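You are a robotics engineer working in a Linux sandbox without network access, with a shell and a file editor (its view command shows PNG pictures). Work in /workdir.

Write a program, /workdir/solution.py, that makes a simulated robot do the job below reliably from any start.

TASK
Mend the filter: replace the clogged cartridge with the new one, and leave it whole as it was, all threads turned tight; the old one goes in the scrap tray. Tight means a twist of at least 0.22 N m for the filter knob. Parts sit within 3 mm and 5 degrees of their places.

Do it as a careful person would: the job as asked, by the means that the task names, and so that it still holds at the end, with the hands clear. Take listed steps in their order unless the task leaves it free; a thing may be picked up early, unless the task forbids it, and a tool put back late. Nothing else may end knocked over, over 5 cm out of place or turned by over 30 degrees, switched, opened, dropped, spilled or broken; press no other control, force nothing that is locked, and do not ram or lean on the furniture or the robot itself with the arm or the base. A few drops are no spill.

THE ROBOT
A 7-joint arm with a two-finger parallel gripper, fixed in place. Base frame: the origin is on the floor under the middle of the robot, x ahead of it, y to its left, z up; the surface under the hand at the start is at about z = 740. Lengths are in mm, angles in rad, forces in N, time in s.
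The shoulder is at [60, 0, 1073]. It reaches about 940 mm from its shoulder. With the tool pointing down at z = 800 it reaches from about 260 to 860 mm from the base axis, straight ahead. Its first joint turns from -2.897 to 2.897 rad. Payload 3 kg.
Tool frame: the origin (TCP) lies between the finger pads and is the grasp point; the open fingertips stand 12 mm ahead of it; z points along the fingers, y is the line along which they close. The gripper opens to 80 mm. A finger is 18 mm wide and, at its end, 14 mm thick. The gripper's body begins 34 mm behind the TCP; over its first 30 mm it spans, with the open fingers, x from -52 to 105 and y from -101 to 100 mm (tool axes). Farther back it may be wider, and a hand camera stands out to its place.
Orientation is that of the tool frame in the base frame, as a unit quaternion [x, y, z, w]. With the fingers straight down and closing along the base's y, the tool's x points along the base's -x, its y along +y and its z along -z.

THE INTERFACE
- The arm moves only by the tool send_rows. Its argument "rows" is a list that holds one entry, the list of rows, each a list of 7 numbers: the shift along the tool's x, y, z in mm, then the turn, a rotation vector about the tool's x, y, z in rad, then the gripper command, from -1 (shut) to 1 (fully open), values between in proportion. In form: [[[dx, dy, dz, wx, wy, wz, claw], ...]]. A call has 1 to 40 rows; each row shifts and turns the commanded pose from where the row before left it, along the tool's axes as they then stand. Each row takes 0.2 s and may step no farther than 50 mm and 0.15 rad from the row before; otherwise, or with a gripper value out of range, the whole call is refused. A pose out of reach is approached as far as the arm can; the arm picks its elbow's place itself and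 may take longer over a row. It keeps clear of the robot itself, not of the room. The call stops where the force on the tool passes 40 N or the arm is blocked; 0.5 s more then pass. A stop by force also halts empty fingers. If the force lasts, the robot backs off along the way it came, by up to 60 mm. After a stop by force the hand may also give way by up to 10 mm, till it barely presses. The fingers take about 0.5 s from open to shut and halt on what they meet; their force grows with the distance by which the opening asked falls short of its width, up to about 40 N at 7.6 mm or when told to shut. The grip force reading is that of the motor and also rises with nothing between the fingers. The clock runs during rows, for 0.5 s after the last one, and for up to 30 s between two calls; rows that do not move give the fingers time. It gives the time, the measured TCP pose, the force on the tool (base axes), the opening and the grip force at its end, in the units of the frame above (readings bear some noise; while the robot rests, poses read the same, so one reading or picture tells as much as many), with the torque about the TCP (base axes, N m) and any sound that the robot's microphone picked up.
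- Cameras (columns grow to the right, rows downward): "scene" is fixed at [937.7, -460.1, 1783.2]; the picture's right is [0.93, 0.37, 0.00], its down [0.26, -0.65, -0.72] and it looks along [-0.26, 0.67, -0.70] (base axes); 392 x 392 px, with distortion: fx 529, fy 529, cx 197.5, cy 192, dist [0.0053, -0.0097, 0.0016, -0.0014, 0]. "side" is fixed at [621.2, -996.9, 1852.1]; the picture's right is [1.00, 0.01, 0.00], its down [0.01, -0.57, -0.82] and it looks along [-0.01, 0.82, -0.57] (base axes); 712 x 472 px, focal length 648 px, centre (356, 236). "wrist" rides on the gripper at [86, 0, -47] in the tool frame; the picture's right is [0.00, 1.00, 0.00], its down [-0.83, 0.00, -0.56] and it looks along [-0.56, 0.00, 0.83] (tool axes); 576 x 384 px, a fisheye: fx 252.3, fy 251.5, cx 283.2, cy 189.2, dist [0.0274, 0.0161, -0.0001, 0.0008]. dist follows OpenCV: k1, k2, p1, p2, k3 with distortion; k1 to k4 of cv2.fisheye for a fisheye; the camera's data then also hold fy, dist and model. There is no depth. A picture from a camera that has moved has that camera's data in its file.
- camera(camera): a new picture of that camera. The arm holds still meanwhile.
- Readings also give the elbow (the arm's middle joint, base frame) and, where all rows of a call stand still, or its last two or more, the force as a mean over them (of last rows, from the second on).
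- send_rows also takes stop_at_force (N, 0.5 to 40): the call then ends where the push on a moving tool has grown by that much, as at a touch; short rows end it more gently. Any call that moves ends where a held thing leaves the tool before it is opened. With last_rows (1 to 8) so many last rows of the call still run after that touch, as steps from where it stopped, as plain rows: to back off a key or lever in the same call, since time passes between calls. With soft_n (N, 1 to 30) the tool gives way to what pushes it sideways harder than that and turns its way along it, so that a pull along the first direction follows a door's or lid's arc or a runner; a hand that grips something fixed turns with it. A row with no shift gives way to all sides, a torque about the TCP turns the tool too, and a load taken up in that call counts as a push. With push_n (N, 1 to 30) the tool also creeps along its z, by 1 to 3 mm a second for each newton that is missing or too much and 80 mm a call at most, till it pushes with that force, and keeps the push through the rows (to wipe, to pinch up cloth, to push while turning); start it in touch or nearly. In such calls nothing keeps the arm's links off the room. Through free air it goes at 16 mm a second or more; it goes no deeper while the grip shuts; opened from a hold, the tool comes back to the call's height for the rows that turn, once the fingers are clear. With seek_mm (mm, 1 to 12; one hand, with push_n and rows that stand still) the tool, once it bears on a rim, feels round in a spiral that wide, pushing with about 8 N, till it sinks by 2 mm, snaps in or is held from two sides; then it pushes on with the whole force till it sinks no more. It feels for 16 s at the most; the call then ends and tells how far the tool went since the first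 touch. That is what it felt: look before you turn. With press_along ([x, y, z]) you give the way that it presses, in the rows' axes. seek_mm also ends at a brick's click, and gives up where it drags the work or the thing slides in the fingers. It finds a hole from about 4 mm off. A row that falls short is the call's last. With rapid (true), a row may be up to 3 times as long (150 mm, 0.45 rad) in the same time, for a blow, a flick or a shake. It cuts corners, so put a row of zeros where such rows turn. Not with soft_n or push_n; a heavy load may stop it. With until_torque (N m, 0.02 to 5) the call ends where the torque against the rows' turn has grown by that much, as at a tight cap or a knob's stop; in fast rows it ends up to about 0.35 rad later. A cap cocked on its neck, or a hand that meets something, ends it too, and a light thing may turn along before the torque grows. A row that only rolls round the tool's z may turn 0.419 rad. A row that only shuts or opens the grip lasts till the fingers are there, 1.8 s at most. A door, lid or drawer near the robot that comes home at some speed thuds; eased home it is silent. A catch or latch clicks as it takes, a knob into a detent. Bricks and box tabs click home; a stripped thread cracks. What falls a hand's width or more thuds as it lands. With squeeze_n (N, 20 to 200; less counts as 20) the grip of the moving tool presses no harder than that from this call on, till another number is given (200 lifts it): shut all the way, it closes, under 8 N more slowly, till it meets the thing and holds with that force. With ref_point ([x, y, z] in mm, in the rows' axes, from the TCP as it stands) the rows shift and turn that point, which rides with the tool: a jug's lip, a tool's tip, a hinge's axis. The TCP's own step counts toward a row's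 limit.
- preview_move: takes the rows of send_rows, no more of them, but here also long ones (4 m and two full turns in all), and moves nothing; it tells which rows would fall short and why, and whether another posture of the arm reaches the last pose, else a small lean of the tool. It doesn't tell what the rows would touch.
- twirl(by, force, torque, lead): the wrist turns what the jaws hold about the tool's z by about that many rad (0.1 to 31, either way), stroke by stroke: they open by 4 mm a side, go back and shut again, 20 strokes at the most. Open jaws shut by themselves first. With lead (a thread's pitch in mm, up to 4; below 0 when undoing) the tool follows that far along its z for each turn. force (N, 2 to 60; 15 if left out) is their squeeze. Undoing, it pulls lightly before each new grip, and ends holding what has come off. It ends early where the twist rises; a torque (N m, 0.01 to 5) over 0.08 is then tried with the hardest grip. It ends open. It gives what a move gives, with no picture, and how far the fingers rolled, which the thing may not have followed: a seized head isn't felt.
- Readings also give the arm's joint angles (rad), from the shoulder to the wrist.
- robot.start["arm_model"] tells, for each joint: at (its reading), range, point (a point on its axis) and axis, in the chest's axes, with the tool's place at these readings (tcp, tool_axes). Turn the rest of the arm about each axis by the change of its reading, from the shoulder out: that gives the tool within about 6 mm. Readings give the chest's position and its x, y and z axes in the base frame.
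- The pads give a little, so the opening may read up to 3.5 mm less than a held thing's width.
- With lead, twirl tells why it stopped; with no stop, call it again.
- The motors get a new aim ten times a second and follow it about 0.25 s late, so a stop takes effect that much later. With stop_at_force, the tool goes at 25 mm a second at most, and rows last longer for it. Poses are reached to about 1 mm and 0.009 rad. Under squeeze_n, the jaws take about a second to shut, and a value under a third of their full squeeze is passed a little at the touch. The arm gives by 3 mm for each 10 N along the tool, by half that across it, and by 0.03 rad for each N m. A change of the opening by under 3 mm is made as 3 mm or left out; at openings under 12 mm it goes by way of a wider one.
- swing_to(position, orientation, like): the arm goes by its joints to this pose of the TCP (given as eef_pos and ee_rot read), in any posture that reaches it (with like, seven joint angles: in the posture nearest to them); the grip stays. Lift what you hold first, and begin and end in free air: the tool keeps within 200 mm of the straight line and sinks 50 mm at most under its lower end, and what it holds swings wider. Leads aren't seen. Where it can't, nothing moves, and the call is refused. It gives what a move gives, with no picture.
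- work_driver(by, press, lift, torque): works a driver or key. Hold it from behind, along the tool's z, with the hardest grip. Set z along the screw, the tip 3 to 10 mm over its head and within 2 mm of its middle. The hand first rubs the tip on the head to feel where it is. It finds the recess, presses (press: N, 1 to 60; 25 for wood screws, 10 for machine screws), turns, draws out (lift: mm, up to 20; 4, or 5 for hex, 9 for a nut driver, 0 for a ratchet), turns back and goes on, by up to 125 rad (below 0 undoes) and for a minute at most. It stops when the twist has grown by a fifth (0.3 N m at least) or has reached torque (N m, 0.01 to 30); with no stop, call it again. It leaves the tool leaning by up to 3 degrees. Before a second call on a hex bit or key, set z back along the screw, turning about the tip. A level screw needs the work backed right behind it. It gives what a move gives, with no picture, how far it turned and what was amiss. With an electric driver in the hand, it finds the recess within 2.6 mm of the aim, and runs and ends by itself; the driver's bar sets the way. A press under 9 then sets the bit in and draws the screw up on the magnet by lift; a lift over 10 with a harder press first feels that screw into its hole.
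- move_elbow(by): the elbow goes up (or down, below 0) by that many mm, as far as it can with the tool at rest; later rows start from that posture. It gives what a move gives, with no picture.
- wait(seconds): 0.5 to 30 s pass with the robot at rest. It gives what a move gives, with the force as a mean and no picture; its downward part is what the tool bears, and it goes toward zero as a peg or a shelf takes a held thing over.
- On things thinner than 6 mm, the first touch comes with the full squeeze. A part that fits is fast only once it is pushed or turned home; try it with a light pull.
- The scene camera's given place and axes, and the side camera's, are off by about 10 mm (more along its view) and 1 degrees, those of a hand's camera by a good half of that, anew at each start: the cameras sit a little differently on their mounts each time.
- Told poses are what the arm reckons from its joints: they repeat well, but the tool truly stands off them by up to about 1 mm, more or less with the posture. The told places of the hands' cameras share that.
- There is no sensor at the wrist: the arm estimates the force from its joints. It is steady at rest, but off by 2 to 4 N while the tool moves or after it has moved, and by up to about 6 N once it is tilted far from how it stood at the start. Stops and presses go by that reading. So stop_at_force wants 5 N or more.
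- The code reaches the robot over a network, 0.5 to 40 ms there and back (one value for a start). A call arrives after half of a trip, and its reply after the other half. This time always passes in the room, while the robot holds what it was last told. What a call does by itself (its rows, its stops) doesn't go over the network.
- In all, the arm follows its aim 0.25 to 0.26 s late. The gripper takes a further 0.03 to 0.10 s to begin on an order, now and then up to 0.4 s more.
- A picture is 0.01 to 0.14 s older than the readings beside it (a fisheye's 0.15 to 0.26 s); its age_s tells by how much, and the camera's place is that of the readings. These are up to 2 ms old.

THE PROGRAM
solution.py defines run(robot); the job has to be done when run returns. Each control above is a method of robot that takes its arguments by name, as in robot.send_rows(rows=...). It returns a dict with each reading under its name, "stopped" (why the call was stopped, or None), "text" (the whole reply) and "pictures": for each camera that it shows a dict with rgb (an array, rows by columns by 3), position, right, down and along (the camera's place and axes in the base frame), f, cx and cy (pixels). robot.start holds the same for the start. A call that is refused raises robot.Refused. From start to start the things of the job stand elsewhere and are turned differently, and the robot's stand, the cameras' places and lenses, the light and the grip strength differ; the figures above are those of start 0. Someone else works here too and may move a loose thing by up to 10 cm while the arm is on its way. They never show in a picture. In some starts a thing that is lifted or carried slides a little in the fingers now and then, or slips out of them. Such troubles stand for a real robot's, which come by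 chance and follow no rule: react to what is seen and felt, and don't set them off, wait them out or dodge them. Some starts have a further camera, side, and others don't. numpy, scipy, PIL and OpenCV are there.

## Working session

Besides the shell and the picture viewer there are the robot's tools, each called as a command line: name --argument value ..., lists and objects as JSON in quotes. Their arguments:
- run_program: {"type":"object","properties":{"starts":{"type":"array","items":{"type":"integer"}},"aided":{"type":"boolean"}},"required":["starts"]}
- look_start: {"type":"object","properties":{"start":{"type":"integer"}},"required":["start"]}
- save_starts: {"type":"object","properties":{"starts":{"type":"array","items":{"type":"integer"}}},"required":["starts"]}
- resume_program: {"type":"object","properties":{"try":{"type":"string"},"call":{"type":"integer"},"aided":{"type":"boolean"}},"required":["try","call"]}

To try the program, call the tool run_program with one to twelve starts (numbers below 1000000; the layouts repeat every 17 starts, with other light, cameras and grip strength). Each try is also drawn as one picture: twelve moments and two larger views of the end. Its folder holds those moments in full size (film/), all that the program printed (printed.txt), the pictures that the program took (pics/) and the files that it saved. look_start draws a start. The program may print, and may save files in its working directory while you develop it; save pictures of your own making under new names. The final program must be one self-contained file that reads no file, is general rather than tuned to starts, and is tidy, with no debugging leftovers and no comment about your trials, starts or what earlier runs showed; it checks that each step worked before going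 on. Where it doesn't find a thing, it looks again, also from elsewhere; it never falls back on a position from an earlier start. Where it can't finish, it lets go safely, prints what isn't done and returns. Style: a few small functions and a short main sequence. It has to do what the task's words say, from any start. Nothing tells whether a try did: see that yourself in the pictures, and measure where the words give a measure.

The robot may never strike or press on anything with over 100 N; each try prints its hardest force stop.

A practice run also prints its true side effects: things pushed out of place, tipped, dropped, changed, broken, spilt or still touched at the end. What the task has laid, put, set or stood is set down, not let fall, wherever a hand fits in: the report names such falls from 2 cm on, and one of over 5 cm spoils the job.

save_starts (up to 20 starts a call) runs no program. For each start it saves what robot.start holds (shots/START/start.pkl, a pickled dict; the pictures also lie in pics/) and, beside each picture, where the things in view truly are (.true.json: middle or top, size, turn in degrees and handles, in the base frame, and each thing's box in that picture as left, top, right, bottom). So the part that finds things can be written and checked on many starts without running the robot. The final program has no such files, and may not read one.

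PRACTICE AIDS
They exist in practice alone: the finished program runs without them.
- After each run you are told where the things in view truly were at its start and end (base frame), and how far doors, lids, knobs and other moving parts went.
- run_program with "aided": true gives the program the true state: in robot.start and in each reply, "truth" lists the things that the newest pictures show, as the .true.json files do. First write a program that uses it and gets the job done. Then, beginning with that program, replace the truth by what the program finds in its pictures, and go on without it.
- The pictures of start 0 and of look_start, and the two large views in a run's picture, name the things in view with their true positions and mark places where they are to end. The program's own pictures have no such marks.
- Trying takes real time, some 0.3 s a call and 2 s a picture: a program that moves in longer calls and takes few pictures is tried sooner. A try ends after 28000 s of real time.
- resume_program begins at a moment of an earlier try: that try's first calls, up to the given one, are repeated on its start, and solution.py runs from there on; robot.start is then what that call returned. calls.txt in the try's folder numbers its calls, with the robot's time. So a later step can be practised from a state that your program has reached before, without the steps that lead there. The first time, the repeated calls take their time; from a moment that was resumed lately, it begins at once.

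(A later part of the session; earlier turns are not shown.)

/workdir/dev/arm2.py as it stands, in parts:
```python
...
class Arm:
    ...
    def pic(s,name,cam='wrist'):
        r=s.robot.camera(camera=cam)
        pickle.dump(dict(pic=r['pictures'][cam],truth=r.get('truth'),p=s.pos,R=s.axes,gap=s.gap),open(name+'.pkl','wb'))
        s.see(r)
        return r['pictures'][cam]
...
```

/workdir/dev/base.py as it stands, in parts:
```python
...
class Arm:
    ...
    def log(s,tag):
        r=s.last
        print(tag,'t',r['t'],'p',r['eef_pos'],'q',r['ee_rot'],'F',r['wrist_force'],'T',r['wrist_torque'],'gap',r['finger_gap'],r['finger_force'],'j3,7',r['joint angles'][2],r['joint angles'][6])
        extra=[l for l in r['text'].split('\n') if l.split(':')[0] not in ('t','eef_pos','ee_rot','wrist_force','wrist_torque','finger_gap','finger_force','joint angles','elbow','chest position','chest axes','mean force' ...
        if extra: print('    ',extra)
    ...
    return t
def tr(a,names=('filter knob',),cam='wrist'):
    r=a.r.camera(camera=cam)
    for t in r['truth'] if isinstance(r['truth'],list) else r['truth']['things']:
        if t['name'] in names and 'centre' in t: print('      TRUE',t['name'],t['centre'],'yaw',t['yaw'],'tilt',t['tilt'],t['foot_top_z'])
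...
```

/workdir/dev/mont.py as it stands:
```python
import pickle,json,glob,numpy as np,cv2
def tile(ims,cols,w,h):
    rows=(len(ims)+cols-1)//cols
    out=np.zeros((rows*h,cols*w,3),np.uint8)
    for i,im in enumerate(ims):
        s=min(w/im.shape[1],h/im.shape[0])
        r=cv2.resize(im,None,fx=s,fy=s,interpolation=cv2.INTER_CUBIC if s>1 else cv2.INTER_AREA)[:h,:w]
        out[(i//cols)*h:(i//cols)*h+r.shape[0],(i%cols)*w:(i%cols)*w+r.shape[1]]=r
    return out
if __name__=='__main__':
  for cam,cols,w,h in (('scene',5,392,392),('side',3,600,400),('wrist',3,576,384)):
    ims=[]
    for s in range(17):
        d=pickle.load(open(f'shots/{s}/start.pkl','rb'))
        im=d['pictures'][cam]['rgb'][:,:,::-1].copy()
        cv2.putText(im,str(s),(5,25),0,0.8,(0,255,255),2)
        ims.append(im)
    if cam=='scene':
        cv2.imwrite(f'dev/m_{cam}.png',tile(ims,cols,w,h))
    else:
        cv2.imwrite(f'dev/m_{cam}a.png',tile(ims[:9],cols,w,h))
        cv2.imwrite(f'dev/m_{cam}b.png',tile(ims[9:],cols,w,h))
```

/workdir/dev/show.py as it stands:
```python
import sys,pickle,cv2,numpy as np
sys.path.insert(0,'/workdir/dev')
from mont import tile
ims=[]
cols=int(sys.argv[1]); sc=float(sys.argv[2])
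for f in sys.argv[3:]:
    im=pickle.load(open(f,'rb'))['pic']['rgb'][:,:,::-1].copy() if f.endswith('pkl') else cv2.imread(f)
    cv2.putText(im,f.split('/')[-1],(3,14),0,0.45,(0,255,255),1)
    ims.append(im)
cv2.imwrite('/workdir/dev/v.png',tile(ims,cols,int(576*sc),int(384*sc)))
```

```bash
cd /workdir; python3 dev/show.py 4 0.85 runs/009_start1/{s0,f2,k2,h3}.pkl runs/009_start2/{f3,h2,c3,n0}.pkl runs/009_start4/{f8,k3,h4,b1}.pkl runs/009_start7/{s0,k4,h5,c4}.pkl runs/009_start11/{f4,h6,h3,c3}.pkl
```

```text
(no output)
```

View /workdir/dev/v.png

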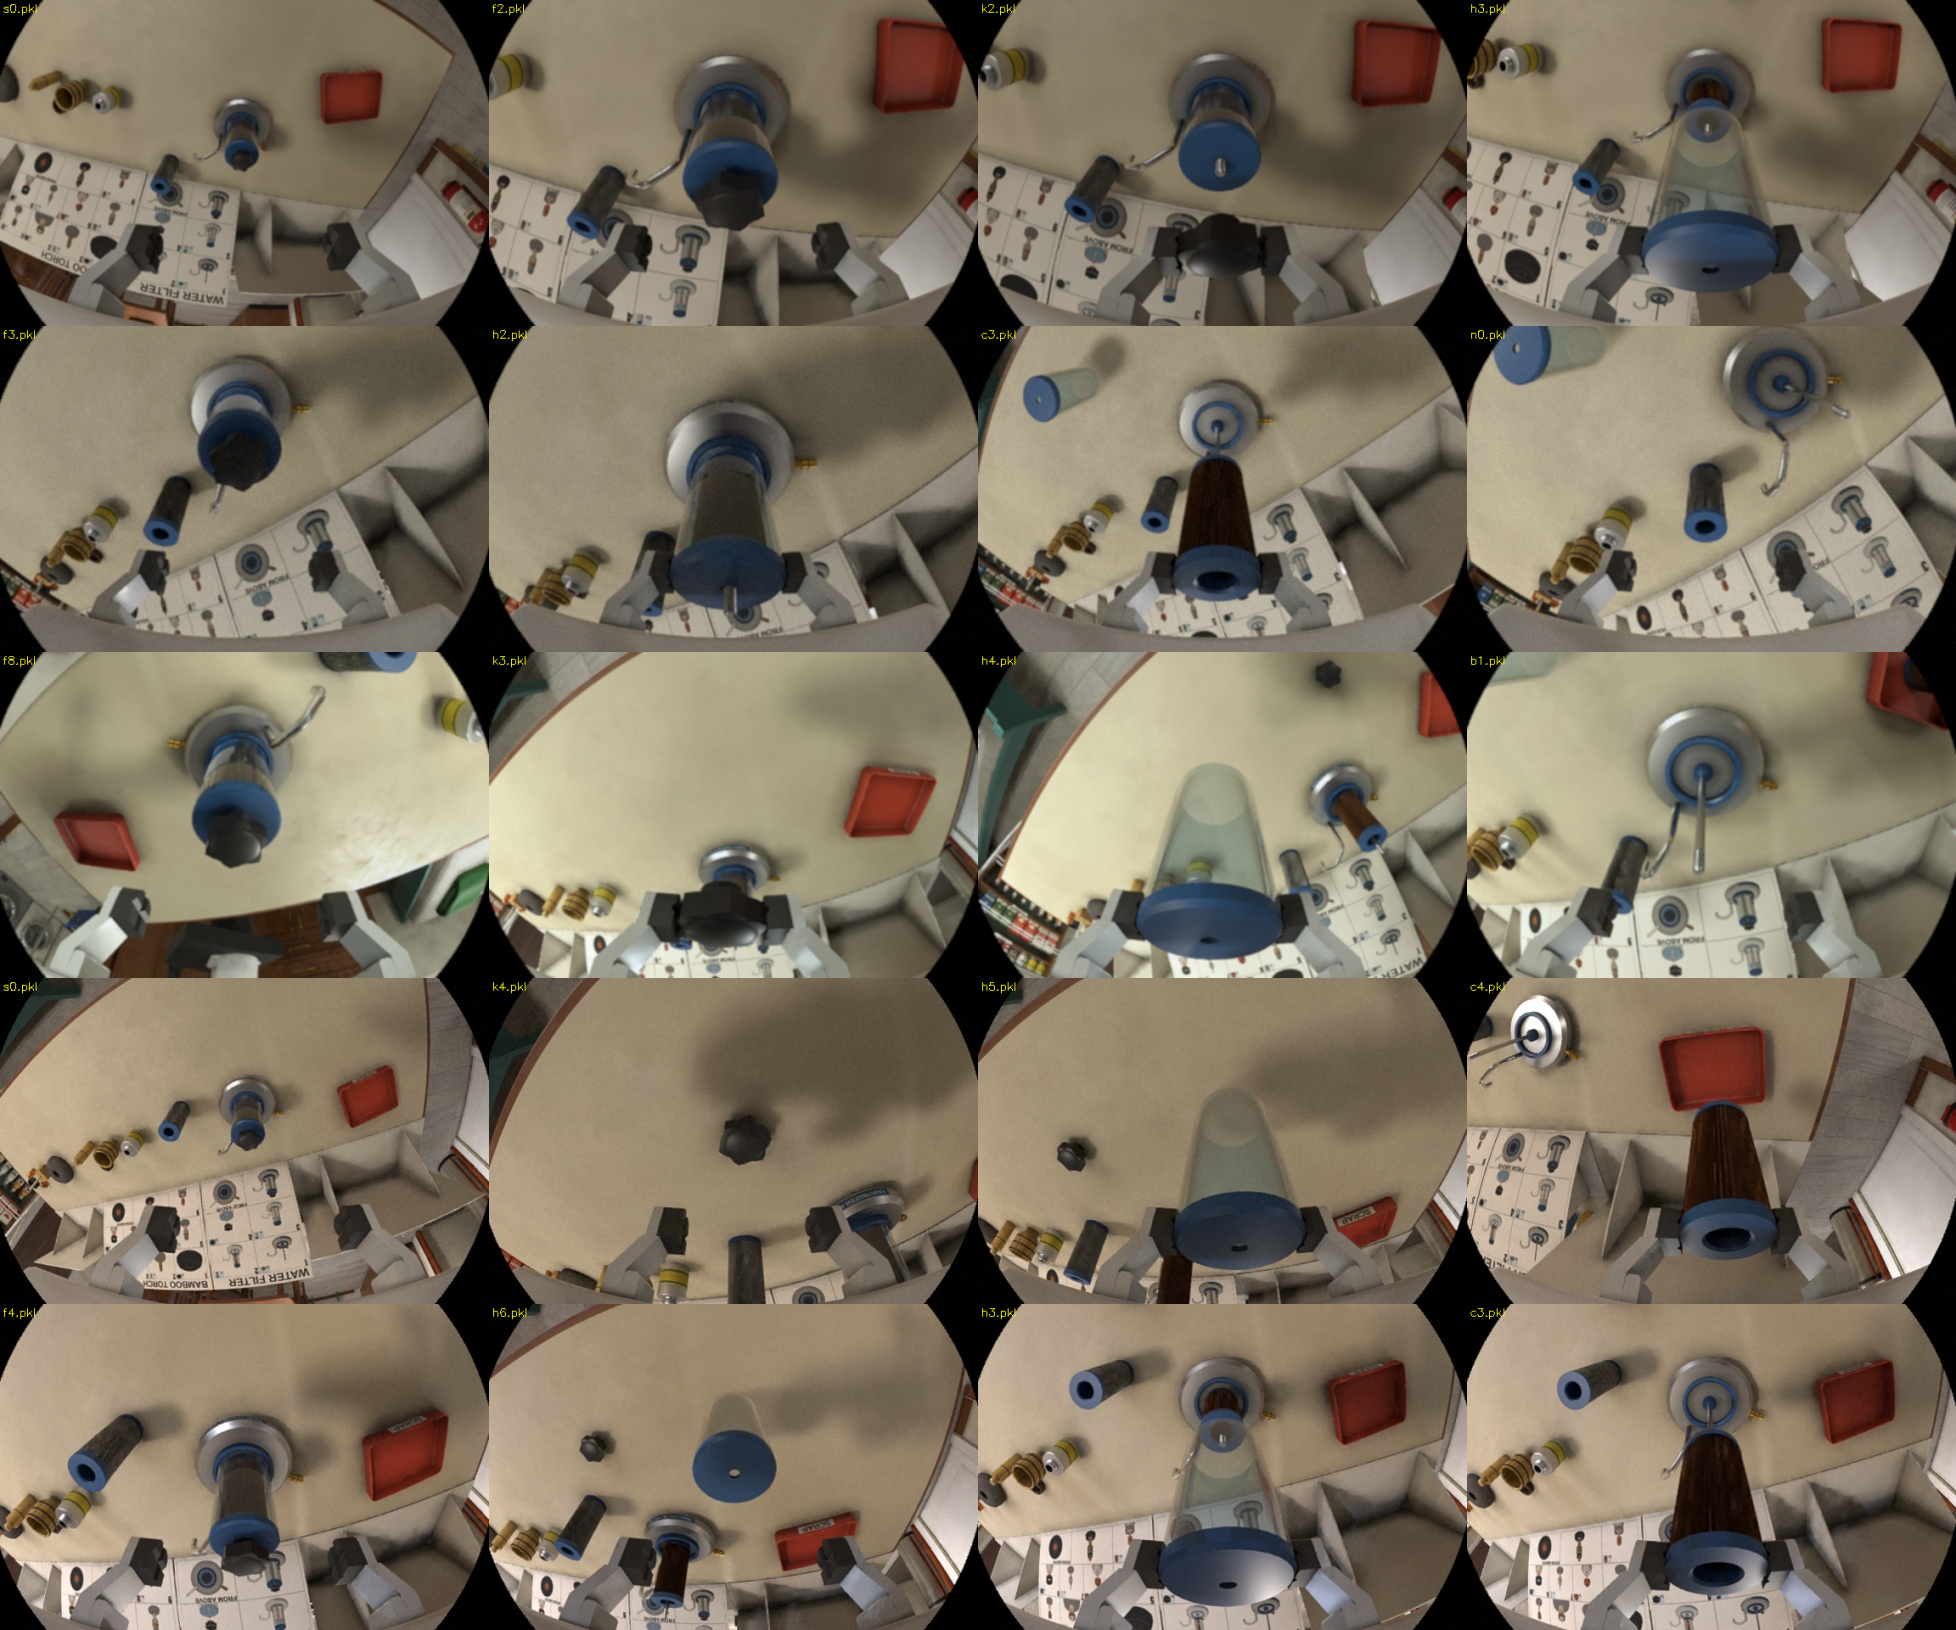

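```bash
cd /workdir; cat > dev/vis.py <<'E'
import numpy as np, cv2, pickle
from scipy.spatial.transform import Rotation
from scipy.optimize import least_squares
from scipy import ndimage
UP=np.array([0,0,1.])
class View:
    def __init__(s,pic,mount=None):
        s.pic=pic; s.rgb=np.asarray(pic['rgb'],np.float32)
        s.focal=np.array([pic['f'],pic.get('fy',pic['f'])]); s.centre=np.array([pic['cx'],pic['cy']])
        s.dist=np.array(pic.get('dist',np.zeros(5)),float); s.fisheye=pic.get('model')=='fisheye'
        s.told=np.array(pic['position'],float), Rotation.from_matrix(np.array([pic['right'],pic['down'],pic['along']],float).T).as_matrix()
        s.remount(np.zeros(6) if mount is None else mount)
        s.blue=s.rgb[...,2]-s.rgb[...,0]
    def remount(s,m):
        s.pos=s.told[0]+s.told[1]@m[:3]; s.axes=s.told[1]@Rotation.from_rotvec(m[3:]).as_matrix()
    def project(s,P):
        c=(P-s.pos)@s.axes; k=s.dist
        if s.fisheye:
            r=np.hypot(c[...,0],c[...,1])+1e-9; t=np.arctan2(r,c[...,2]); q=t*t
            xy=c[...,:2]*(t*(1+q*(k[0]+q*(k[1]+q*(k[2]+q*k[3]))))/r)[...,None]
        else:
            x,y=np.moveaxis(c[...,:2]/np.maximum(c[...,2:],1e-3),-1,0).clip(-1.5,1.5); q=x*x+y*y; g=1+q*(k[0]+q*(k[1]+q*k[4]))
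            xy=np.stack([x*g+2*k[2]*x*y+k[3]*(q+2*x*x),y*g+k[2]*(q+2*y*y)+2*k[3]*x*y],-1)
        return xy*s.focal+s.centre
def sample(im,px,fill=np.nan):
    return ndimage.map_coordinates(im,[px[...,1],px[...,0]],order=1,cval=fill)
def load(f):
    d=pickle.load(open(f,'rb')); v=View(d['pic']); v.d=d
    v.T={t['name']:t for t in d['truth'] or [] if 'centre' in t}
    return v
def outline(eye,profile,n=72):
    """eye in the part's frame -> indices (vertex, angle) on the silhouette"""
    a=np.arange(n)*2*np.pi/n; pr=np.array([(0,profile[0][1]),*profile,(0,profile[-1][1])],float)
    d=np.diff(pr,axis=0); e=eye[0]*np.cos(a)+eye[1]*np.sin(a)
    facing=(-d[:,1,None]*(e-pr[:-1,0,None])+d[:,0,None]*(eye[2]-pr[:-1,1,None]))>0
    j,i=np.nonzero(facing[:-1]!=facing[1:])
    return j,a[i]
def pts(profile,j,a):
    p=np.array(profile,float)[j]; return np.stack([p[:,0]*np.cos(a),p[:,0]*np.sin(a),p[:,1]],-1)
def edges(v,P,T,C,reach,im=None):
    px=v.project(P); t=v.project(P+0.1*T)-px; n=np.stack([t[:,1],-t[:,0]],-1); n/=np.linalg.norm(n,axis=1)[:,None]
    n*=np.sign(((px-v.project(C))*n).sum(1))[:,None]
    o=np.arange(-reach-3,reach+3.01,0.25); tt=np.stack([-n[:,1],n[:,0]],-1)
    im=v.blue if im is None else im
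    pr=np.mean([sample(im,px[:,None]+k*tt[:,None]+o[None,:,None]*n[:,None]) for k in (-1.5,0,1.5)],0)
    g=-ndimage.gaussian_filter1d(np.nan_to_num(pr),4,axis=1,order=1,mode='nearest')[:,12:-12]*4
    i=g.argmax(1); r=np.arange(len(i)); ok=(i>0)&(i<g.shape[1]-1)&np.isfinite(pr).all(1); i=i.clip(1,g.shape[1]-2)
    a,b,c=g[r,i-1],g[r,i],g[r,i+1]
    off=o[12+i]+0.25*0.5*(a-c)/np.minimum(a-2*b+c,-1e-6)
    return px+off[:,None]*n,n,np.where(ok,b,0)
def hidden(eye,P,r,z0,z1):
    out=np.zeros(len(P),bool)
    for z in np.linspace(z0,z1,5):
        k=(z-P[:,2])/(eye[2]-P[:,2]); q=P+k[:,None]*(eye-P); out|=(np.hypot(q[:,0],q[:,1])<r)
    return out
E
cat > dev/cal.py <<'E'
import sys; sys.path.insert(0,'/workdir/dev')
from vis import *
np.set_printoptions(precision=2,suppress=True,linewidth=200)
for s in range(17):
    d=pickle.load(open(f'shots/{s}/start.pkl','rb')); R=Rotation.from_quat(d['ee_rot']).as_matrix(); p=d['pictures']['wrist']
    print(s,(R.T@(p['position']-d['eef_pos'])).round(),R.T@p['along'],p['f'],end=' | ' if s%2==0 else '\n')
print()
def prof(g): return [(g[0]-g[2],0),(g[0],-g[2]),(g[0],-g[1])]
M={}
for s in (1,2,4,7,8,11):
    vs=[load(f'runs/009_start{s}/{n}.pkl') for n in ['s0']+['f%d'%i for i in range(11)]]
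    F=np.array(vs[1].T['filter knob']['centre']); F[2]=872
    x=np.r_[np.zeros(6),F[:2],29,8,1,0]
    for reach in (16,10,6,3,3):
        obs=[]
        for v in vs:
            v.remount(x[:6]); c=np.r_[x[6:8],872]; pf=prof(x[8:11])
            j,a=outline(v.pos-c,pf); P=pts(pf,j,a); k=~hidden(v.pos-c,P,21,8,22); j,a,P=j[k],a[k],P[k]
            e,n,g=edges(v,P+c,np.cross(UP,P)/29,c-4*UP,reach); k=g>4
            obs.append((j[k],a[k],e[k],n[k]))
        def res(x):
            out=[]
            for v,(j,a,e,n) in zip(vs,obs):
                v.remount(x[:6]); out.append(((v.project(pts(prof(x[8:11]),j,a)+np.r_[x[6:8],872])-e)*n).sum(1)+x[11])
            return np.concatenate(out+[x[:3]/20,x[3:6]/0.04])
        r=least_squares(res,x,loss='cauchy',f_scale=reach/8,x_scale='jac'); x=r.x
    print(s,x[:3],np.degrees(x[3:6]),x[6:8]-F[:2],'geom',x[8:],'med',np.median(abs(r.fun)).round(2),len(r.fun))
    k=np.cumsum([0]+[len(o[0]) for o in obs]); print('    ',np.array([np.median(abs(r.fun[k[i]:k[i+1]])) for i in range(len(vs))]))
    M[s]=x
pickle.dump(M,open('dev/M.pkl','wb'))
E
python3 dev/cal.py
```

```text
0 [ 86.  -0. -46.] [-0.56 -0.    0.83] 252.3 | 1 [ 85.  -0. -47.] [-0.56 -0.    0.83] 252.3
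2 [ 86.   0. -46.] [-0.56 -0.    0.83] 252.3 | 3 [ 86.  -0. -46.] [-0.56 -0.    0.83] 252.3
4 [ 86.  -0. -46.] [-0.56 -0.    0.83] 252.3 | 5 [ 86.  -0. -46.] [-0.56  0.    0.83] 252.3
6 [ 85.  -1. -46.] [-0.56  0.    0.83] 252.3 | 7 [ 86.  -0. -46.] [-0.56  0.    0.83] 252.3
8 [ 86.  -1. -46.] [-0.56 -0.    0.83] 252.3 | 9 [ 86.   0. -46.] [-0.56  0.    0.83] 252.3
10 [ 86.   0. -46.] [-0.56 -0.    0.83] 252.3 | 11 [ 86.   0. -46.] [-0.56  0.    0.83] 252.3
12 [ 86.   0. -46.] [-0.56 -0.    0.83] 252.3 | 13 [ 85.  -0. -46.] [-0.56 -0.    0.83] 252.3
14 [ 85.   0. -46.] [-0.56  0.    0.83] 252.3 | 15 [ 85.   0. -47.] [-0.56 -0.    0.83] 252.3
16 [ 86.   0. -47.] [-0.56 -0.    0.83] 252.3 | 
1 [ -0.85 -13.52  24.64] [-0.19  0.07  0.68] [ 1.01 -0.18] geom [28.98 37.57 30.6  -0.62] med 0.23 625
     [0.12 0.38 0.26 0.23 0.52 0.86 0.22 0.21 0.23 0.19 0.21 0.2 ]
2 [ -0.28   5.91 -21.63] [ 1.23  0.62 -0.19] [-0.59 -0.52] geom [24.75 -0.07  0.13  3.66] med 1.45 78
     [1.05  nan  nan  nan  nan 3.59 0.25  nan  nan 1.44 1.46  nan]
4 [2.75 6.03 1.5 ] [ 1.68  0.22 -0.57] [ 1.26 -0.43] geom [24.45  2.51 -0.78  2.8 ] med 1.16 56
     [1.43 2.5  0.55 3.98 4.39 0.93 0.83  nan 0.86  nan  nan 1.96]
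7 [-9.37  6.21 -7.1 ] [ 0.52 -0.16 -0.53] [-0.53  1.15] geom [26.   11.01  0.23  2.9 ] med 1.1 52
     [0.28 2.98 5.23  nan 2.83  nan 4.97  nan 5.53  nan 1.37 3.52]
8 [-2.22 -8.16 15.14] [0.11 0.07 0.71] [ 0.72 -0.29] geom [28.82 24.73 17.98 -0.32] med 0.22 582
     [0.14 0.4  0.15 0.12 0.65 0.46 0.1  0.29 0.13 0.15 0.29 0.21]
11 [-4.26 -0.69  5.04] [ 1.01  0.14 -0.12] [0.51 0.08] geom [28.71 11.18  4.48 -0.21] med 0.24 575
     [0.16 0.3  0.18 0.19 0.35 0.22 0.14 0.37 0.22 0.18 0.3  0.27]
numpy/_core/fromnumeric.py:3860: RuntimeWarning: Mean of empty slice.
  return _methods._mean(a, axis=axis, dtype=dtype,
numpy/_core/_methods.py:144: RuntimeWarning: invalid value encountered in scalar divide
  ret = ret.dtype.type(ret / rcount)
```

```bash
cd /workdir; cat > dev/cal.py <<'E'
import sys; sys.path.insert(0,'/workdir/dev')
from vis import *
np.set_printoptions(precision=2,suppress=True,linewidth=200)
def ring(r,z,n=36):
    a=np.arange(n)*2*np.pi/n; return np.stack([r*np.cos(a),r*np.sin(a),np.full(n,z)],-1)
def coarse(v,c):
    b=((v.blue/(v.rgb[...,2]+v.rgb[...,0]+20)-0.05)/0.15).clip(0,1)
    I=np.r_[ring(26.5,0),ring(22,0)]; I=I[~hidden(v.pos-c,I,20,8,22)]
    j,a=outline(v.pos-c,[(33,0),(33,-9)]); O=pts([(33,0),(33,-9)],j,a)
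    g=np.mgrid[-30:31:1.5,-30:31:1.5,0:1].reshape(3,-1).T+c
    sc=sample(b,v.project(g[:,None]+I),0).mean(1)-sample(b,v.project(g[:,None]+O),0).mean(1)
    return g[sc.argmax()],sc.max()
def prof(g): return [(g[0]-g[2],0),(g[0],-g[2]),(g[0],-g[1])]
M={}
for s in (1,2,4,7,8,11):
    vs=[load(f'runs/009_start{s}/{n}.pkl') for n in ['s0']+['f%d'%i for i in range(11)]]
    F=np.array(vs[1].T['filter knob']['centre']); F[2]=872
    cs=[coarse(v,F) for v in vs]; px=[v.project(c) for v,(c,_) in zip(vs,cs)]
    def res0(x):
        o=[]
        for v,p in zip(vs,px): v.remount(x[:6]); o.append(v.project(np.r_[x[6:8],872])-p)
        return np.concatenate(o+[x[:3]/4,x[3:6]/0.007])
    r=least_squares(res0,np.r_[np.zeros(6),F[:2]],loss='soft_l1',x_scale='jac'); x=np.r_[r.x,29,8,1,0]
    print(s,'coarse',x[:3],np.degrees(x[3:6]),np.array([c[1] for c in cs]))
    for reach in (6,4,3,3):
        obs=[]
        for v in vs:
            v.remount(x[:6]); c=np.r_[x[6:8],872]; pf=prof(x[8:11])
            j,a=outline(v.pos-c,pf); P=pts(pf,j,a); k=~hidden(v.pos-c,P,21,8,22); j,a,P=j[k],a[k],P[k]
            e,n,g=edges(v,P+c,np.cross(UP,P)/29,c-4*UP,reach); k=g>4
            obs.append((j[k],a[k],e[k],n[k]))
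        def res(x):
            out=[]
            for v,(j,a,e,n) in zip(vs,obs):
                v.remount(x[:6]); out.append(((v.project(pts(prof(x[8:11]),j,a)+np.r_[x[6:8],872])-e)*n).sum(1)+x[11])
            return np.concatenate(out+[x[:3]/20,x[3:6]/0.04,(x[8:12]-[29,8,1,0])*(1000 if reach>3 else np.array([.1,.1,3,.1]))])
        r=least_squares(res,x,loss='cauchy',f_scale=reach/8,x_scale='jac'); x=r.x
    print('  ',x[:3],np.degrees(x[3:6]),x[6:8]-F[:2],'geom',x[8:],'med',np.median(abs(r.fun)).round(2),len(r.fun))
    k=np.cumsum([0]+[len(o[0]) for o in obs]); print('    ',np.array([np.median(abs(r.fun[k[i]:k[i+1]])) for i in range(len(vs))]))
    M[s]=x
pickle.dump(M,open('dev/M.pkl','wb'))
E
python3 dev/cal.py
```

```text
1 coarse [-0.43  4.32 -2.2 ] [-0.26 -0.02  0.85] [0.87 0.98 0.99 0.96 0.91 0.9  0.96 1.   1.   1.   0.84 0.98]
   [-0.77  3.18  0.21] [-0.19  0.04  0.72] [ 0.99 -0.13] geom [28.92  7.95  1.01 -0.58] med 0.24 588
     [0.13 0.36 0.28 0.25 0.49 0.85 0.23 0.24 0.27 0.16 0.2  0.32]
2 coarse [ -0.57  -5.87 -12.81] [-0.83  0.43 -0.33] [0.81 0.82 0.82 0.77 0.79 0.74 0.71 0.79 0.8  0.79 0.69 0.84]
   [ -0.72  -1.68 -14.98] [-0.26  0.79 -0.19] [-0.45  0.25] geom [28.64  8.31  1.   -0.42] med 0.27 592
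     [0.17 0.29 0.24 0.28 0.33 0.21 0.22 0.27 0.34 0.29 0.29 0.27]
4 coarse [ 2.18 -1.13  4.69] [-0.29  0.46 -0.26] [0.91 1.   1.   1.   0.98 1.   0.98 0.99 1.   1.   0.83 1.  ]
   [ 2.56 -1.91  6.94] [-0.35  0.29 -0.55] [-0.37 -1.43] geom [28.87  8.39  0.99 -0.68] med 0.25 590
     [0.13 0.44 0.14 0.14 0.4  0.31 0.42 0.63 0.17 0.25 0.37 0.2 ]
7 coarse [-8.75 -0.05 -3.3 ] [-0.76 -0.22  0.11] [0.84 0.94 0.91 0.88 0.92 0.95 0.86 0.92 0.95 0.95 0.71 0.94]
   [-8.86  0.16 -2.39] [-0.53 -0.29 -0.49] [-0.86  0.9 ] geom [28.88  7.85  0.99 -0.42] med 0.21 594
     [0.13 0.28 0.14 0.6  0.39 0.31 0.3  0.13 0.12 0.19 0.15 0.24]
8 coarse [-2.    1.37  0.4 ] [-0.19 -0.    0.13] [0.97 1.   1.   0.99 0.99 1.   0.92 0.99 1.   1.   0.81 1.  ]
   [-2.17  1.32  1.41] [0.1  0.05 0.71] [ 0.71 -0.28] geom [28.78  7.82  1.02 -0.34] med 0.23 585
     [0.15 0.51 0.17 0.15 0.61 0.58 0.09 0.25 0.26 0.2  0.31 0.17]
11 coarse [-4.75 -0.33 -0.23] [ 0.25  0.15 -0.03] [0.98 1.   1.   0.99 0.96 1.   1.   1.   1.   1.   0.67 1.  ]
   [-4.25  1.26  2.16] [ 1.01  0.13 -0.11] [0.5  0.08] geom [28.72  7.7   1.   -0.22] med 0.24 583
     [0.16 0.3  0.17 0.19 0.32 0.22 0.14 0.38 0.21 0.16 0.31 0.26]
```

```bash
cd /workdir; cat > dev/zoom.py <<'E'
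import sys; sys.path.insert(0,'/workdir/dev')
from vis import *
from mont import tile
def ring(r,z,n=36):
    a=np.arange(n)*2*np.pi/n; return np.stack([r*np.cos(a),r*np.sin(a),np.full(n,z)],-1)
def crop(v,c,half,circles=(),gain=1.0,gamma=1.0,size=480,extra=None):
    p=v.project(c); h=half*v.focal[0]/np.linalg.norm(c-v.pos); k=size/(2*h)
    A=np.array([[k,0,size/2-k*p[0]],[0,k,size/2-k*p[1]]])
    im=cv2.warpAffine((255*(v.rgb*gain/255).clip(0,1)**gamma).astype(np.uint8)[:,:,::-1].copy(),A,(size,size),flags=cv2.INTER_CUBIC)
    P=[ring(r,z,48)+np.r_[c[:2],0] for r,z in circles]+([extra] if extra is not None else [])
    for Q in P:
        for q in v.project(Q)@A[:,:2].T+A[:,2]: cv2.circle(im,(int(round(q[0])),int(round(q[1]))),1,(0,255,255),-1)
    return im
if __name__=='__main__':
    M=pickle.load(open('dev/M.pkl','rb')); ims=[]
    for s in (11,4):
        def L(n):
            v=load(f'runs/009_start{s}/{n}.pkl'); v.remount(M[s][:6]); return v
        F=M[s][6:8]
        ims.append(crop(L('b1'),np.r_[F,770],62,[(34,770),(55,756)]))
        ims.append(crop(L('k0'),np.r_[F,883],30,[(19,880),(19,890)],gamma=.5))
        v=L('k2'); ims.append(crop(v,v.d['p']-5*UP,30,gamma=.5))
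        v=L('k4'); ims.append(crop(v,np.array(v.T['filter knob']['centre']),30,gamma=.5))
    cv2.imwrite('dev/v.png',tile(ims,4,480,480))
E
python3 dev/zoom.py
```

```text
(no output)
```

View /workdir/dev/v.png

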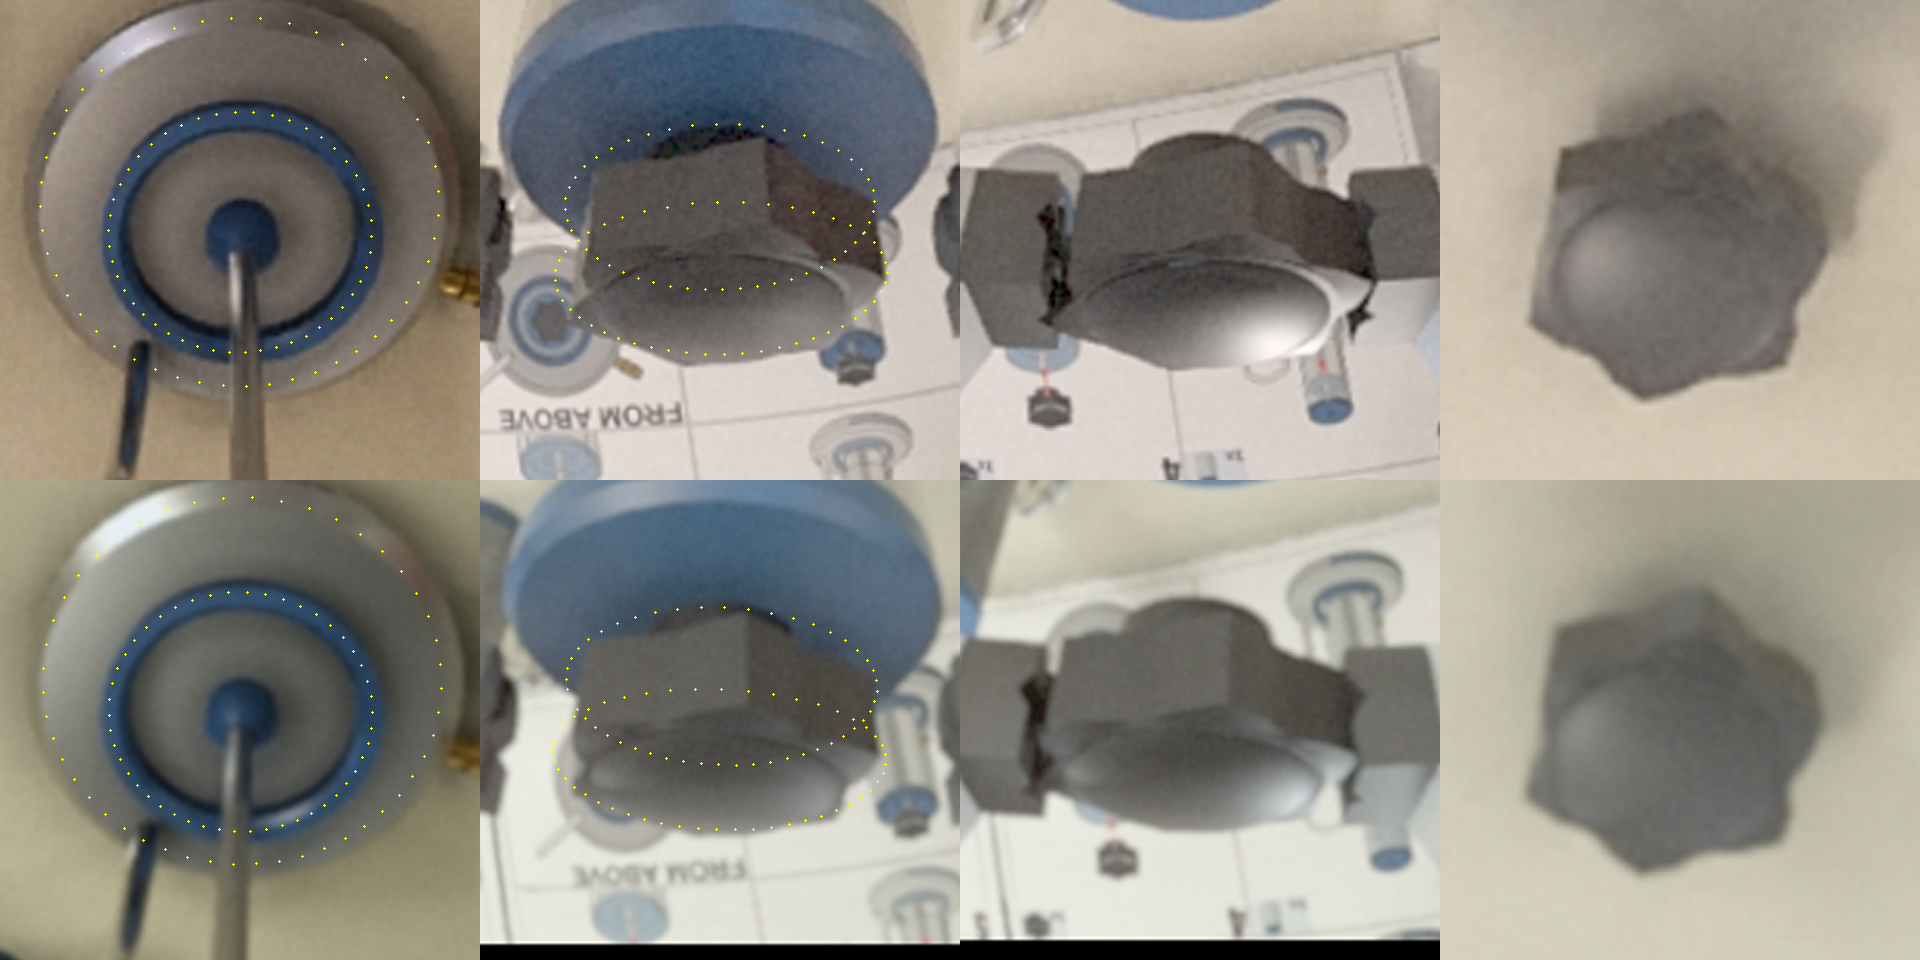

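```bash
cd /workdir; cat > dev/geo.py <<'E'
import sys; sys.path.insert(0,'/workdir/dev')
from vis import *
from zoom import crop,ring
from mont import tile
np.set_printoptions(precision=2,suppress=True,linewidth=200)
M=pickle.load(open('dev/M.pkl','rb'))
def L(s,n):
    v=load(f'runs/009_start{s}/{n}.pkl'); v.remount(M[s][:6]); return v
def fit(vs,c,g,free,prof,bias=-0.45):
    x=np.r_[c,0,0,g]; x0=x.copy(); free=np.array(free)
    for reach in (8,5,3,3):
        obs=[]
        for v in vs:
            R=Rotation.from_rotvec([x[3],x[4],0]).as_matrix(); pf=prof(x[5:])
            j,a=outline((v.pos-x[:3])@R,pf); P=pts(pf,j,a)
            e,n,gr=edges(v,P@R.T+x[:3],np.cross(UP,P)/29@R.T,x[:3]-3*UP,reach); k=gr>4; obs.append((j[k],a[k],e[k],n[k]))
        def res(y):
            z=x.copy(); z[free]=y; R=Rotation.from_rotvec([z[3],z[4],0]).as_matrix()
            return np.concatenate([((v.project(pts(prof(z[5:]),j,a)@R.T+z[:3])-e)*n).sum(1)+bias for v,(j,a,e,n) in zip(vs,obs)])
        r=least_squares(res,x[free],loss='cauchy',f_scale=reach/8,x_scale='jac'); x[free]=r.x
    return x,np.median(abs(r.fun)),len(r.fun)
cyl=lambda g:[(g[0],0),(g[0],-g[1])]
lid=lambda g:[(g[0]-1,0),(g[0],-1),(g[0],-g[1])]
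for s in (1,2,4,7,8,11):
    F=M[s][6:8]; print('start',s)
    o=lambda n,x,m,k:print('  ',n,x[:2]-F,x[2].round(2),np.degrees(x[3:5]),x[5:],m.round(2),k)
    o('k2 lid',*fit([L(s,'k2')],np.r_[F,872],[29,8],[0,1],lid))
    o('h0 lid',*fit([L(s,'h0')],np.r_[F,872],[29,8],[0,1],lid))
    o('h1 lid',*fit([L(s,'h1')],np.r_[F,872],[29,8],[0,1,2,3,4],lid))
    o('c0 cap',*fit([L(s,'c0')],np.r_[F,862],[22,6],[0,1,5,6],cyl))
    o('c1 cap',*fit([L(s,'c1')],np.r_[F,862],[22,6],[0,1,2,6],cyl))
    if s!=8:
        o('b01 ring',*fit([L(s,'b0'),L(s,'b1')],np.r_[F,770],[36,6],[0,1,5],cyl))
        o('h3 ring',*fit([L(s,'h3')],np.r_[F,770],[36,6],[0,1],cyl))
E
python3 dev/geo.py
cat > dev/top.py <<'E'
import sys; sys.path.insert(0,'/workdir/dev')
from vis import *
from mont import tile
M=pickle.load(open('dev/M.pkl','rb')); ims=[]
for s,n in ((11,'s0'),(1,'s0'),(4,'f8')):
    v=load(f'runs/009_start{s}/{n}.pkl'); v.remount(M[s][:6]); F=M[s][6:8]
    e=np.array([1,-1,0])/2**.5; b=np.array([1,1,0])/2**.5
    i,j=np.mgrid[400:-400:-1.25,-400:400:1.25]
    P=np.r_[F,740]+i[...,None]*b+j[...,None]*e
    px=v.project(P).astype(np.float32); im=cv2.remap(v.rgb[:,:,::-1].astype(np.uint8),px[...,0],px[...,1],1)
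    for k in range(0,640,80): im[k,::3]=255; im[::3,k]=255
    ims.append(im)
cv2.imwrite('dev/v.png',tile(ims,3,640,640))
E
python3 dev/top.py; python3 - <<'E'
import pickle
d=pickle.load(open('/workdir/runs/009_start11/s0.pkl','rb'))
for t in d['truth']:
    if 'leaflet' in t['name'] or 'torch' in t['name'] or 'base' in t['name']: print({k:v for k,v in t.items() if k!='box'})
E
```

```text
start 1
   k2 lid [0.73 0.27] 872.0 [0. 0.] [29.  8.] 0.5 72
   h0 lid [ 0.28 -0.19] 872.0 [0. 0.] [29.  8.] 0.55 72
   h1 lid [0.81 0.5 ] 871.97 [0.46 0.09] [29.  8.] 0.28 66
   c0 cap [-0.26  0.33] 862.0 [0. 0.] [22.05  8.57] 0.13 69
   c1 cap [0.11 0.02] 862.81 [0. 0.] [22.    7.64] 0.14 65
   b01 ring [0.54 1.61] 770.0 [0. 0.] [36.83  6.  ] 0.15 139
   h3 ring [0.16 0.5 ] 770.0 [0. 0.] [36.  6.] 0.4 54
start 2
   k2 lid [-0.16 -0.34] 872.0 [0. 0.] [29.  8.] 0.56 72
   h0 lid [-0.24 -0.29] 872.0 [0. 0.] [29.  8.] 0.78 72
   h1 lid [ 1.12 -1.45] 871.27 [-0.27 -0.33] [29.  8.] 0.22 66
   c0 cap [ 0.15 -0.66] 862.0 [0. 0.] [21.89  8.96] 0.15 72
   c1 cap [ 0.21 -0.9 ] 861.21 [0. 0.] [22.    7.87] 0.13 70
   b01 ring [ 1.64 -0.62] 770.0 [0. 0.] [36.5  6. ] 0.19 140
   h3 ring [0.97 0.28] 770.0 [0. 0.] [36.  6.] 0.29 56
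start 4
   k2 lid [-1.18  0.22] 872.0 [0. 0.] [29.  8.] 0.71 72
   h0 lid [-0.83 -0.19] 872.0 [0. 0.] [29.  8.] 0.85 72
   h1 lid [ 0.34 -0.14] 871.84 [ 0.16 -0.18] [29.  8.] 0.24 66
   c0 cap [-0.11  1.04] 862.0 [0. 0.] [21.99  9.3 ] 0.11 72
   c1 cap [0.12 0.11] 862.58 [0. 0.] [22.    7.72] 0.17 63
   b01 ring [1.26 0.97] 770.0 [0. 0.] [36.77  6.  ] 0.09 140
   h3 ring [0.43 0.78] 770.0 [0. 0.] [36.  6.] 0.52 55
start 7
   k2 lid [-0.46  0.49] 872.0 [0. 0.] [29.  8.] 0.19 72
   h0 lid [-0.84 -0.21] 872.0 [0. 0.] [29.  8.] 0.49 72
   h1 lid [-0.15  0.5 ] 872.0 [-0.04 -0.29] [29.  8.] 0.17 65
   c0 cap [-0.5  -0.33] 862.0 [0. 0.] [22.    8.26] 0.11 72
   c1 cap [-0.04 -0.07] 862.84 [0. 0.] [22.    7.64] 0.12 68
   b01 ring [1.39 0.95] 770.0 [0. 0.] [36.73  6.  ] 0.19 140
   h3 ring [0.74 0.22] 770.0 [0. 0.] [36.  6.] 0.31 55
start 8
   k2 lid [0.13 0.09] 872.0 [0. 0.] [29.  8.] 0.36 72
   h0 lid [-1.03  0.09] 872.0 [0. 0.] [29.  8.] 0.77 72
   h1 lid [1.05 0.13] 871.4 [ 0.34 -0.24] [29.  8.] 0.21 67
   c0 cap [0.35 0.04] 862.0 [0. 0.] [22.05  8.16] 0.09 72
   c1 cap [0.44 0.04] 862.35 [0. 0.] [22.    7.37] 0.1 67
start 11
   k2 lid [-0.29  0.19] 872.0 [0. 0.] [29.  8.] 0.32 72
   h0 lid [-0.31 -0.47] 872.0 [0. 0.] [29.  8.] 0.44 72
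   h1 lid [0.77 0.25] 871.72 [ 0.1  -0.01] [29.  8.] 0.19 59
   c0 cap [0.11 0.22] 862.0 [0. 0.] [22.17  8.05] 0.11 72
   c1 cap [0.02 0.11] 862.53 [0. 0.] [22.    7.32] 0.13 66
   b01 ring [0.96 1.17] 770.0 [0. 0.] [36.79  6.  ] 0.16 141
   h3 ring [-0.13  0.4 ] 770.0 [0. 0.] [36.  6.] 0.43 55
{'name': 'filter base', 'centre': [641.0, 295.0, 813.0], 'size': [159.0, 124.0, 146.0], 'yaw': -45.0, 'tilt': 0, 'foot_top_z': [740.0, 886.0]}
```

View /workdir/dev/v.png

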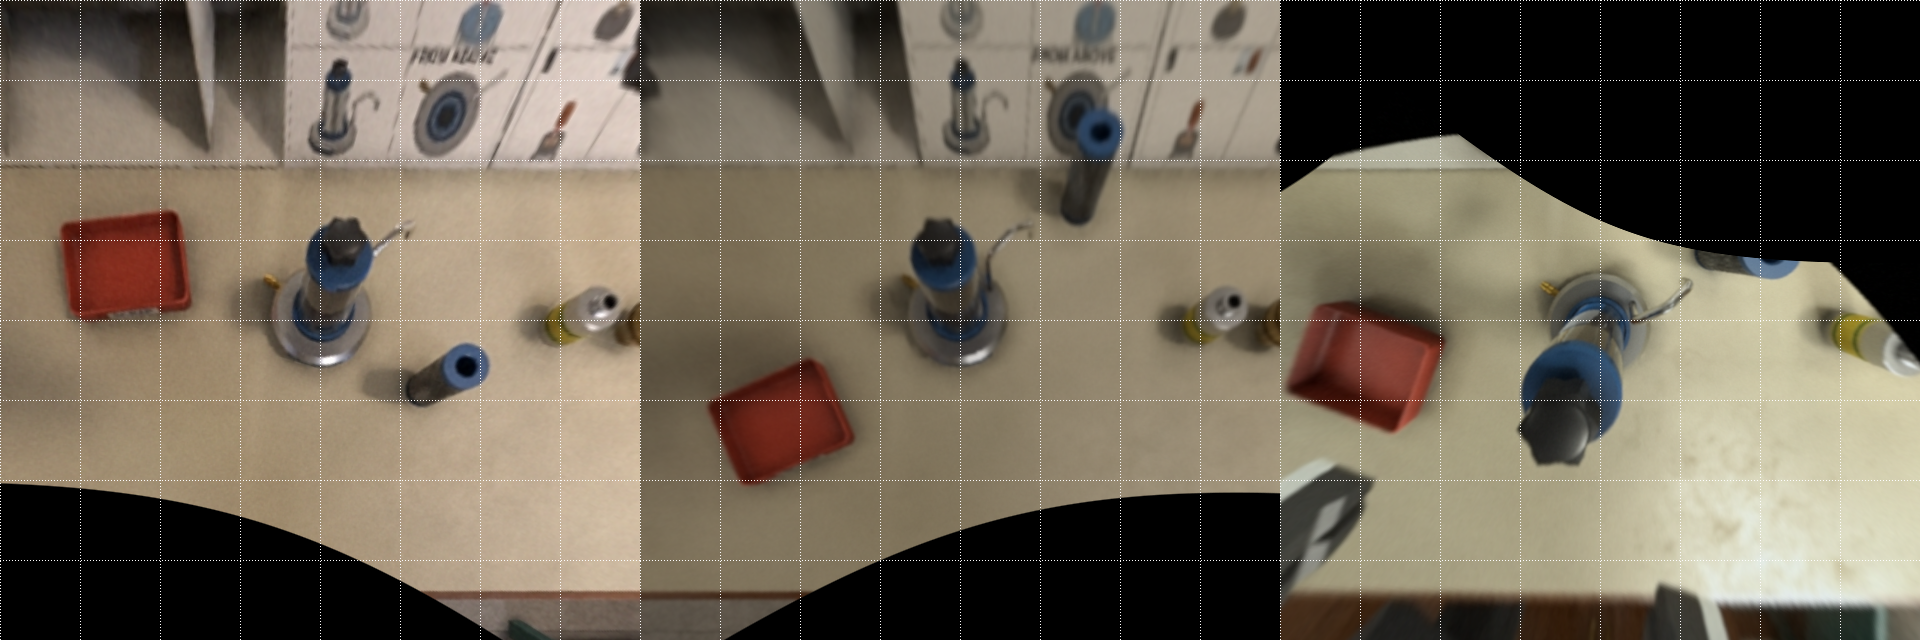

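```bash
cd /workdir; sed -i 's/^for s in (1,2,4,7,8,11):/for s in (1,2,4,7,8,11) if __name__=="__main__" else ():/' dev/geo.py; cat > dev/geo2.py <<'E'
import sys; sys.path.insert(0,'/workdir/dev')
from geo import *
ims=[]
lid2=lambda g:[(g[0]-g[2],0),(g[0],-g[2]),(g[0],-g[1])]
for s in (1,2,4,7,8,11):
    F=M[s][6:8]
    o=lambda n,x,m,k:print(s,'  ',n,x[:2]-F,x[2].round(2),np.degrees(x[3:5]),x[5:],m.round(2),k)
    x,m,k=fit([L(s,'h0')],np.r_[F,872],[29,8,1.5],[0,1,5,6],lid2); o('h0',x,m,k)
    v=L(s,'h6'); c=np.array(v.T['clear filter housing']['centre']); c[2]=848
    x,m,k=fit([v],c,[29,8,1.5],[0,1,5,6],lid2); F=c[:2]; o('h6',x,m,k); F=M[s][6:8]
    v=L(s,'h4'); x,m,k=fit([v],v.d['p']+6*UP,[29,8,1.5],[0,1,2,6,7],lid2); F=v.d['p'][:2]; o('h4',x,m,k); F=M[s][6:8]
    if s in (4,11):
        ims+= [crop(L(s,'h0'),np.r_[F,870],38),crop(L(s,'h1'),np.r_[F,868],36),crop(L(s,'h6'),c,38),crop(v,v.d['p'],36)]
cv2.imwrite('dev/v.png',tile(ims,4,480,480))
E
python3 dev/geo2.py
```

```text
1    h0 [ 0.19 -0.26] 872.0 [0. 0.] [28.83  7.83  1.5 ] 0.14 72
1    h6 [0.29 0.3 ] 848.0 [0. 0.] [28.91  7.7   1.5 ] 0.07 72
1    h4 [ 0.19 -0.68] 1007.4 [0. 0.] [29.    7.71  2.05] 0.16 61
2    h0 [-0.49 -0.27] 872.0 [0. 0.] [28.68  8.04  1.5 ] 0.12 72
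2    h6 [-0.76 -0.78] 848.0 [0. 0.] [28.96  6.68  1.5 ] 0.12 72
2    h4 [-0.65  0.69] 1006.79 [0. 0.] [29.    6.65  1.14] 0.21 65
4    h0 [-0.76 -0.41] 872.0 [0. 0.] [28.66  8.56  1.5 ] 0.07 72
4    h6 [ 0.21 -1.36] 848.0 [0. 0.] [28.76  7.94  1.5 ] 0.11 72
4    h4 [-0.8  -0.92] 1005.97 [0. 0.] [29.    7.65  2.11] 0.21 70
7    h0 [-0.85 -0.18] 872.0 [0. 0.] [28.84  8.18  1.5 ] 0.09 72
7    h6 [-0.05  1.06] 848.0 [0. 0.] [28.99  8.03  1.5 ] 0.1 72
7    h4 [-0.89  0.05] 1006.63 [0. 0.] [29.    8.7   2.91] 0.26 64
8    h0 [-1.34 -0.05] 872.0 [0. 0.] [28.67  7.92  1.5 ] 0.07 72
8    h6 [ 2.11 -1.23] 848.0 [0. 0.] [29.   8.   1.5] 0.08 72
8    h4 [ 0.37 -0.85] 1005.88 [0. 0.] [29.    7.69  2.13] 0.09 68
11    h0 [-0.33 -0.43] 872.0 [0. 0.] [28.9   7.97  1.5 ] 0.11 72
11    h6 [ 0.13 -0.33] 848.0 [0. 0.] [28.98  7.28  1.5 ] 0.08 72
11    h4 [0.81 1.03] 1006.14 [0. 0.] [29.    8.95  2.77] 0.14 60
```

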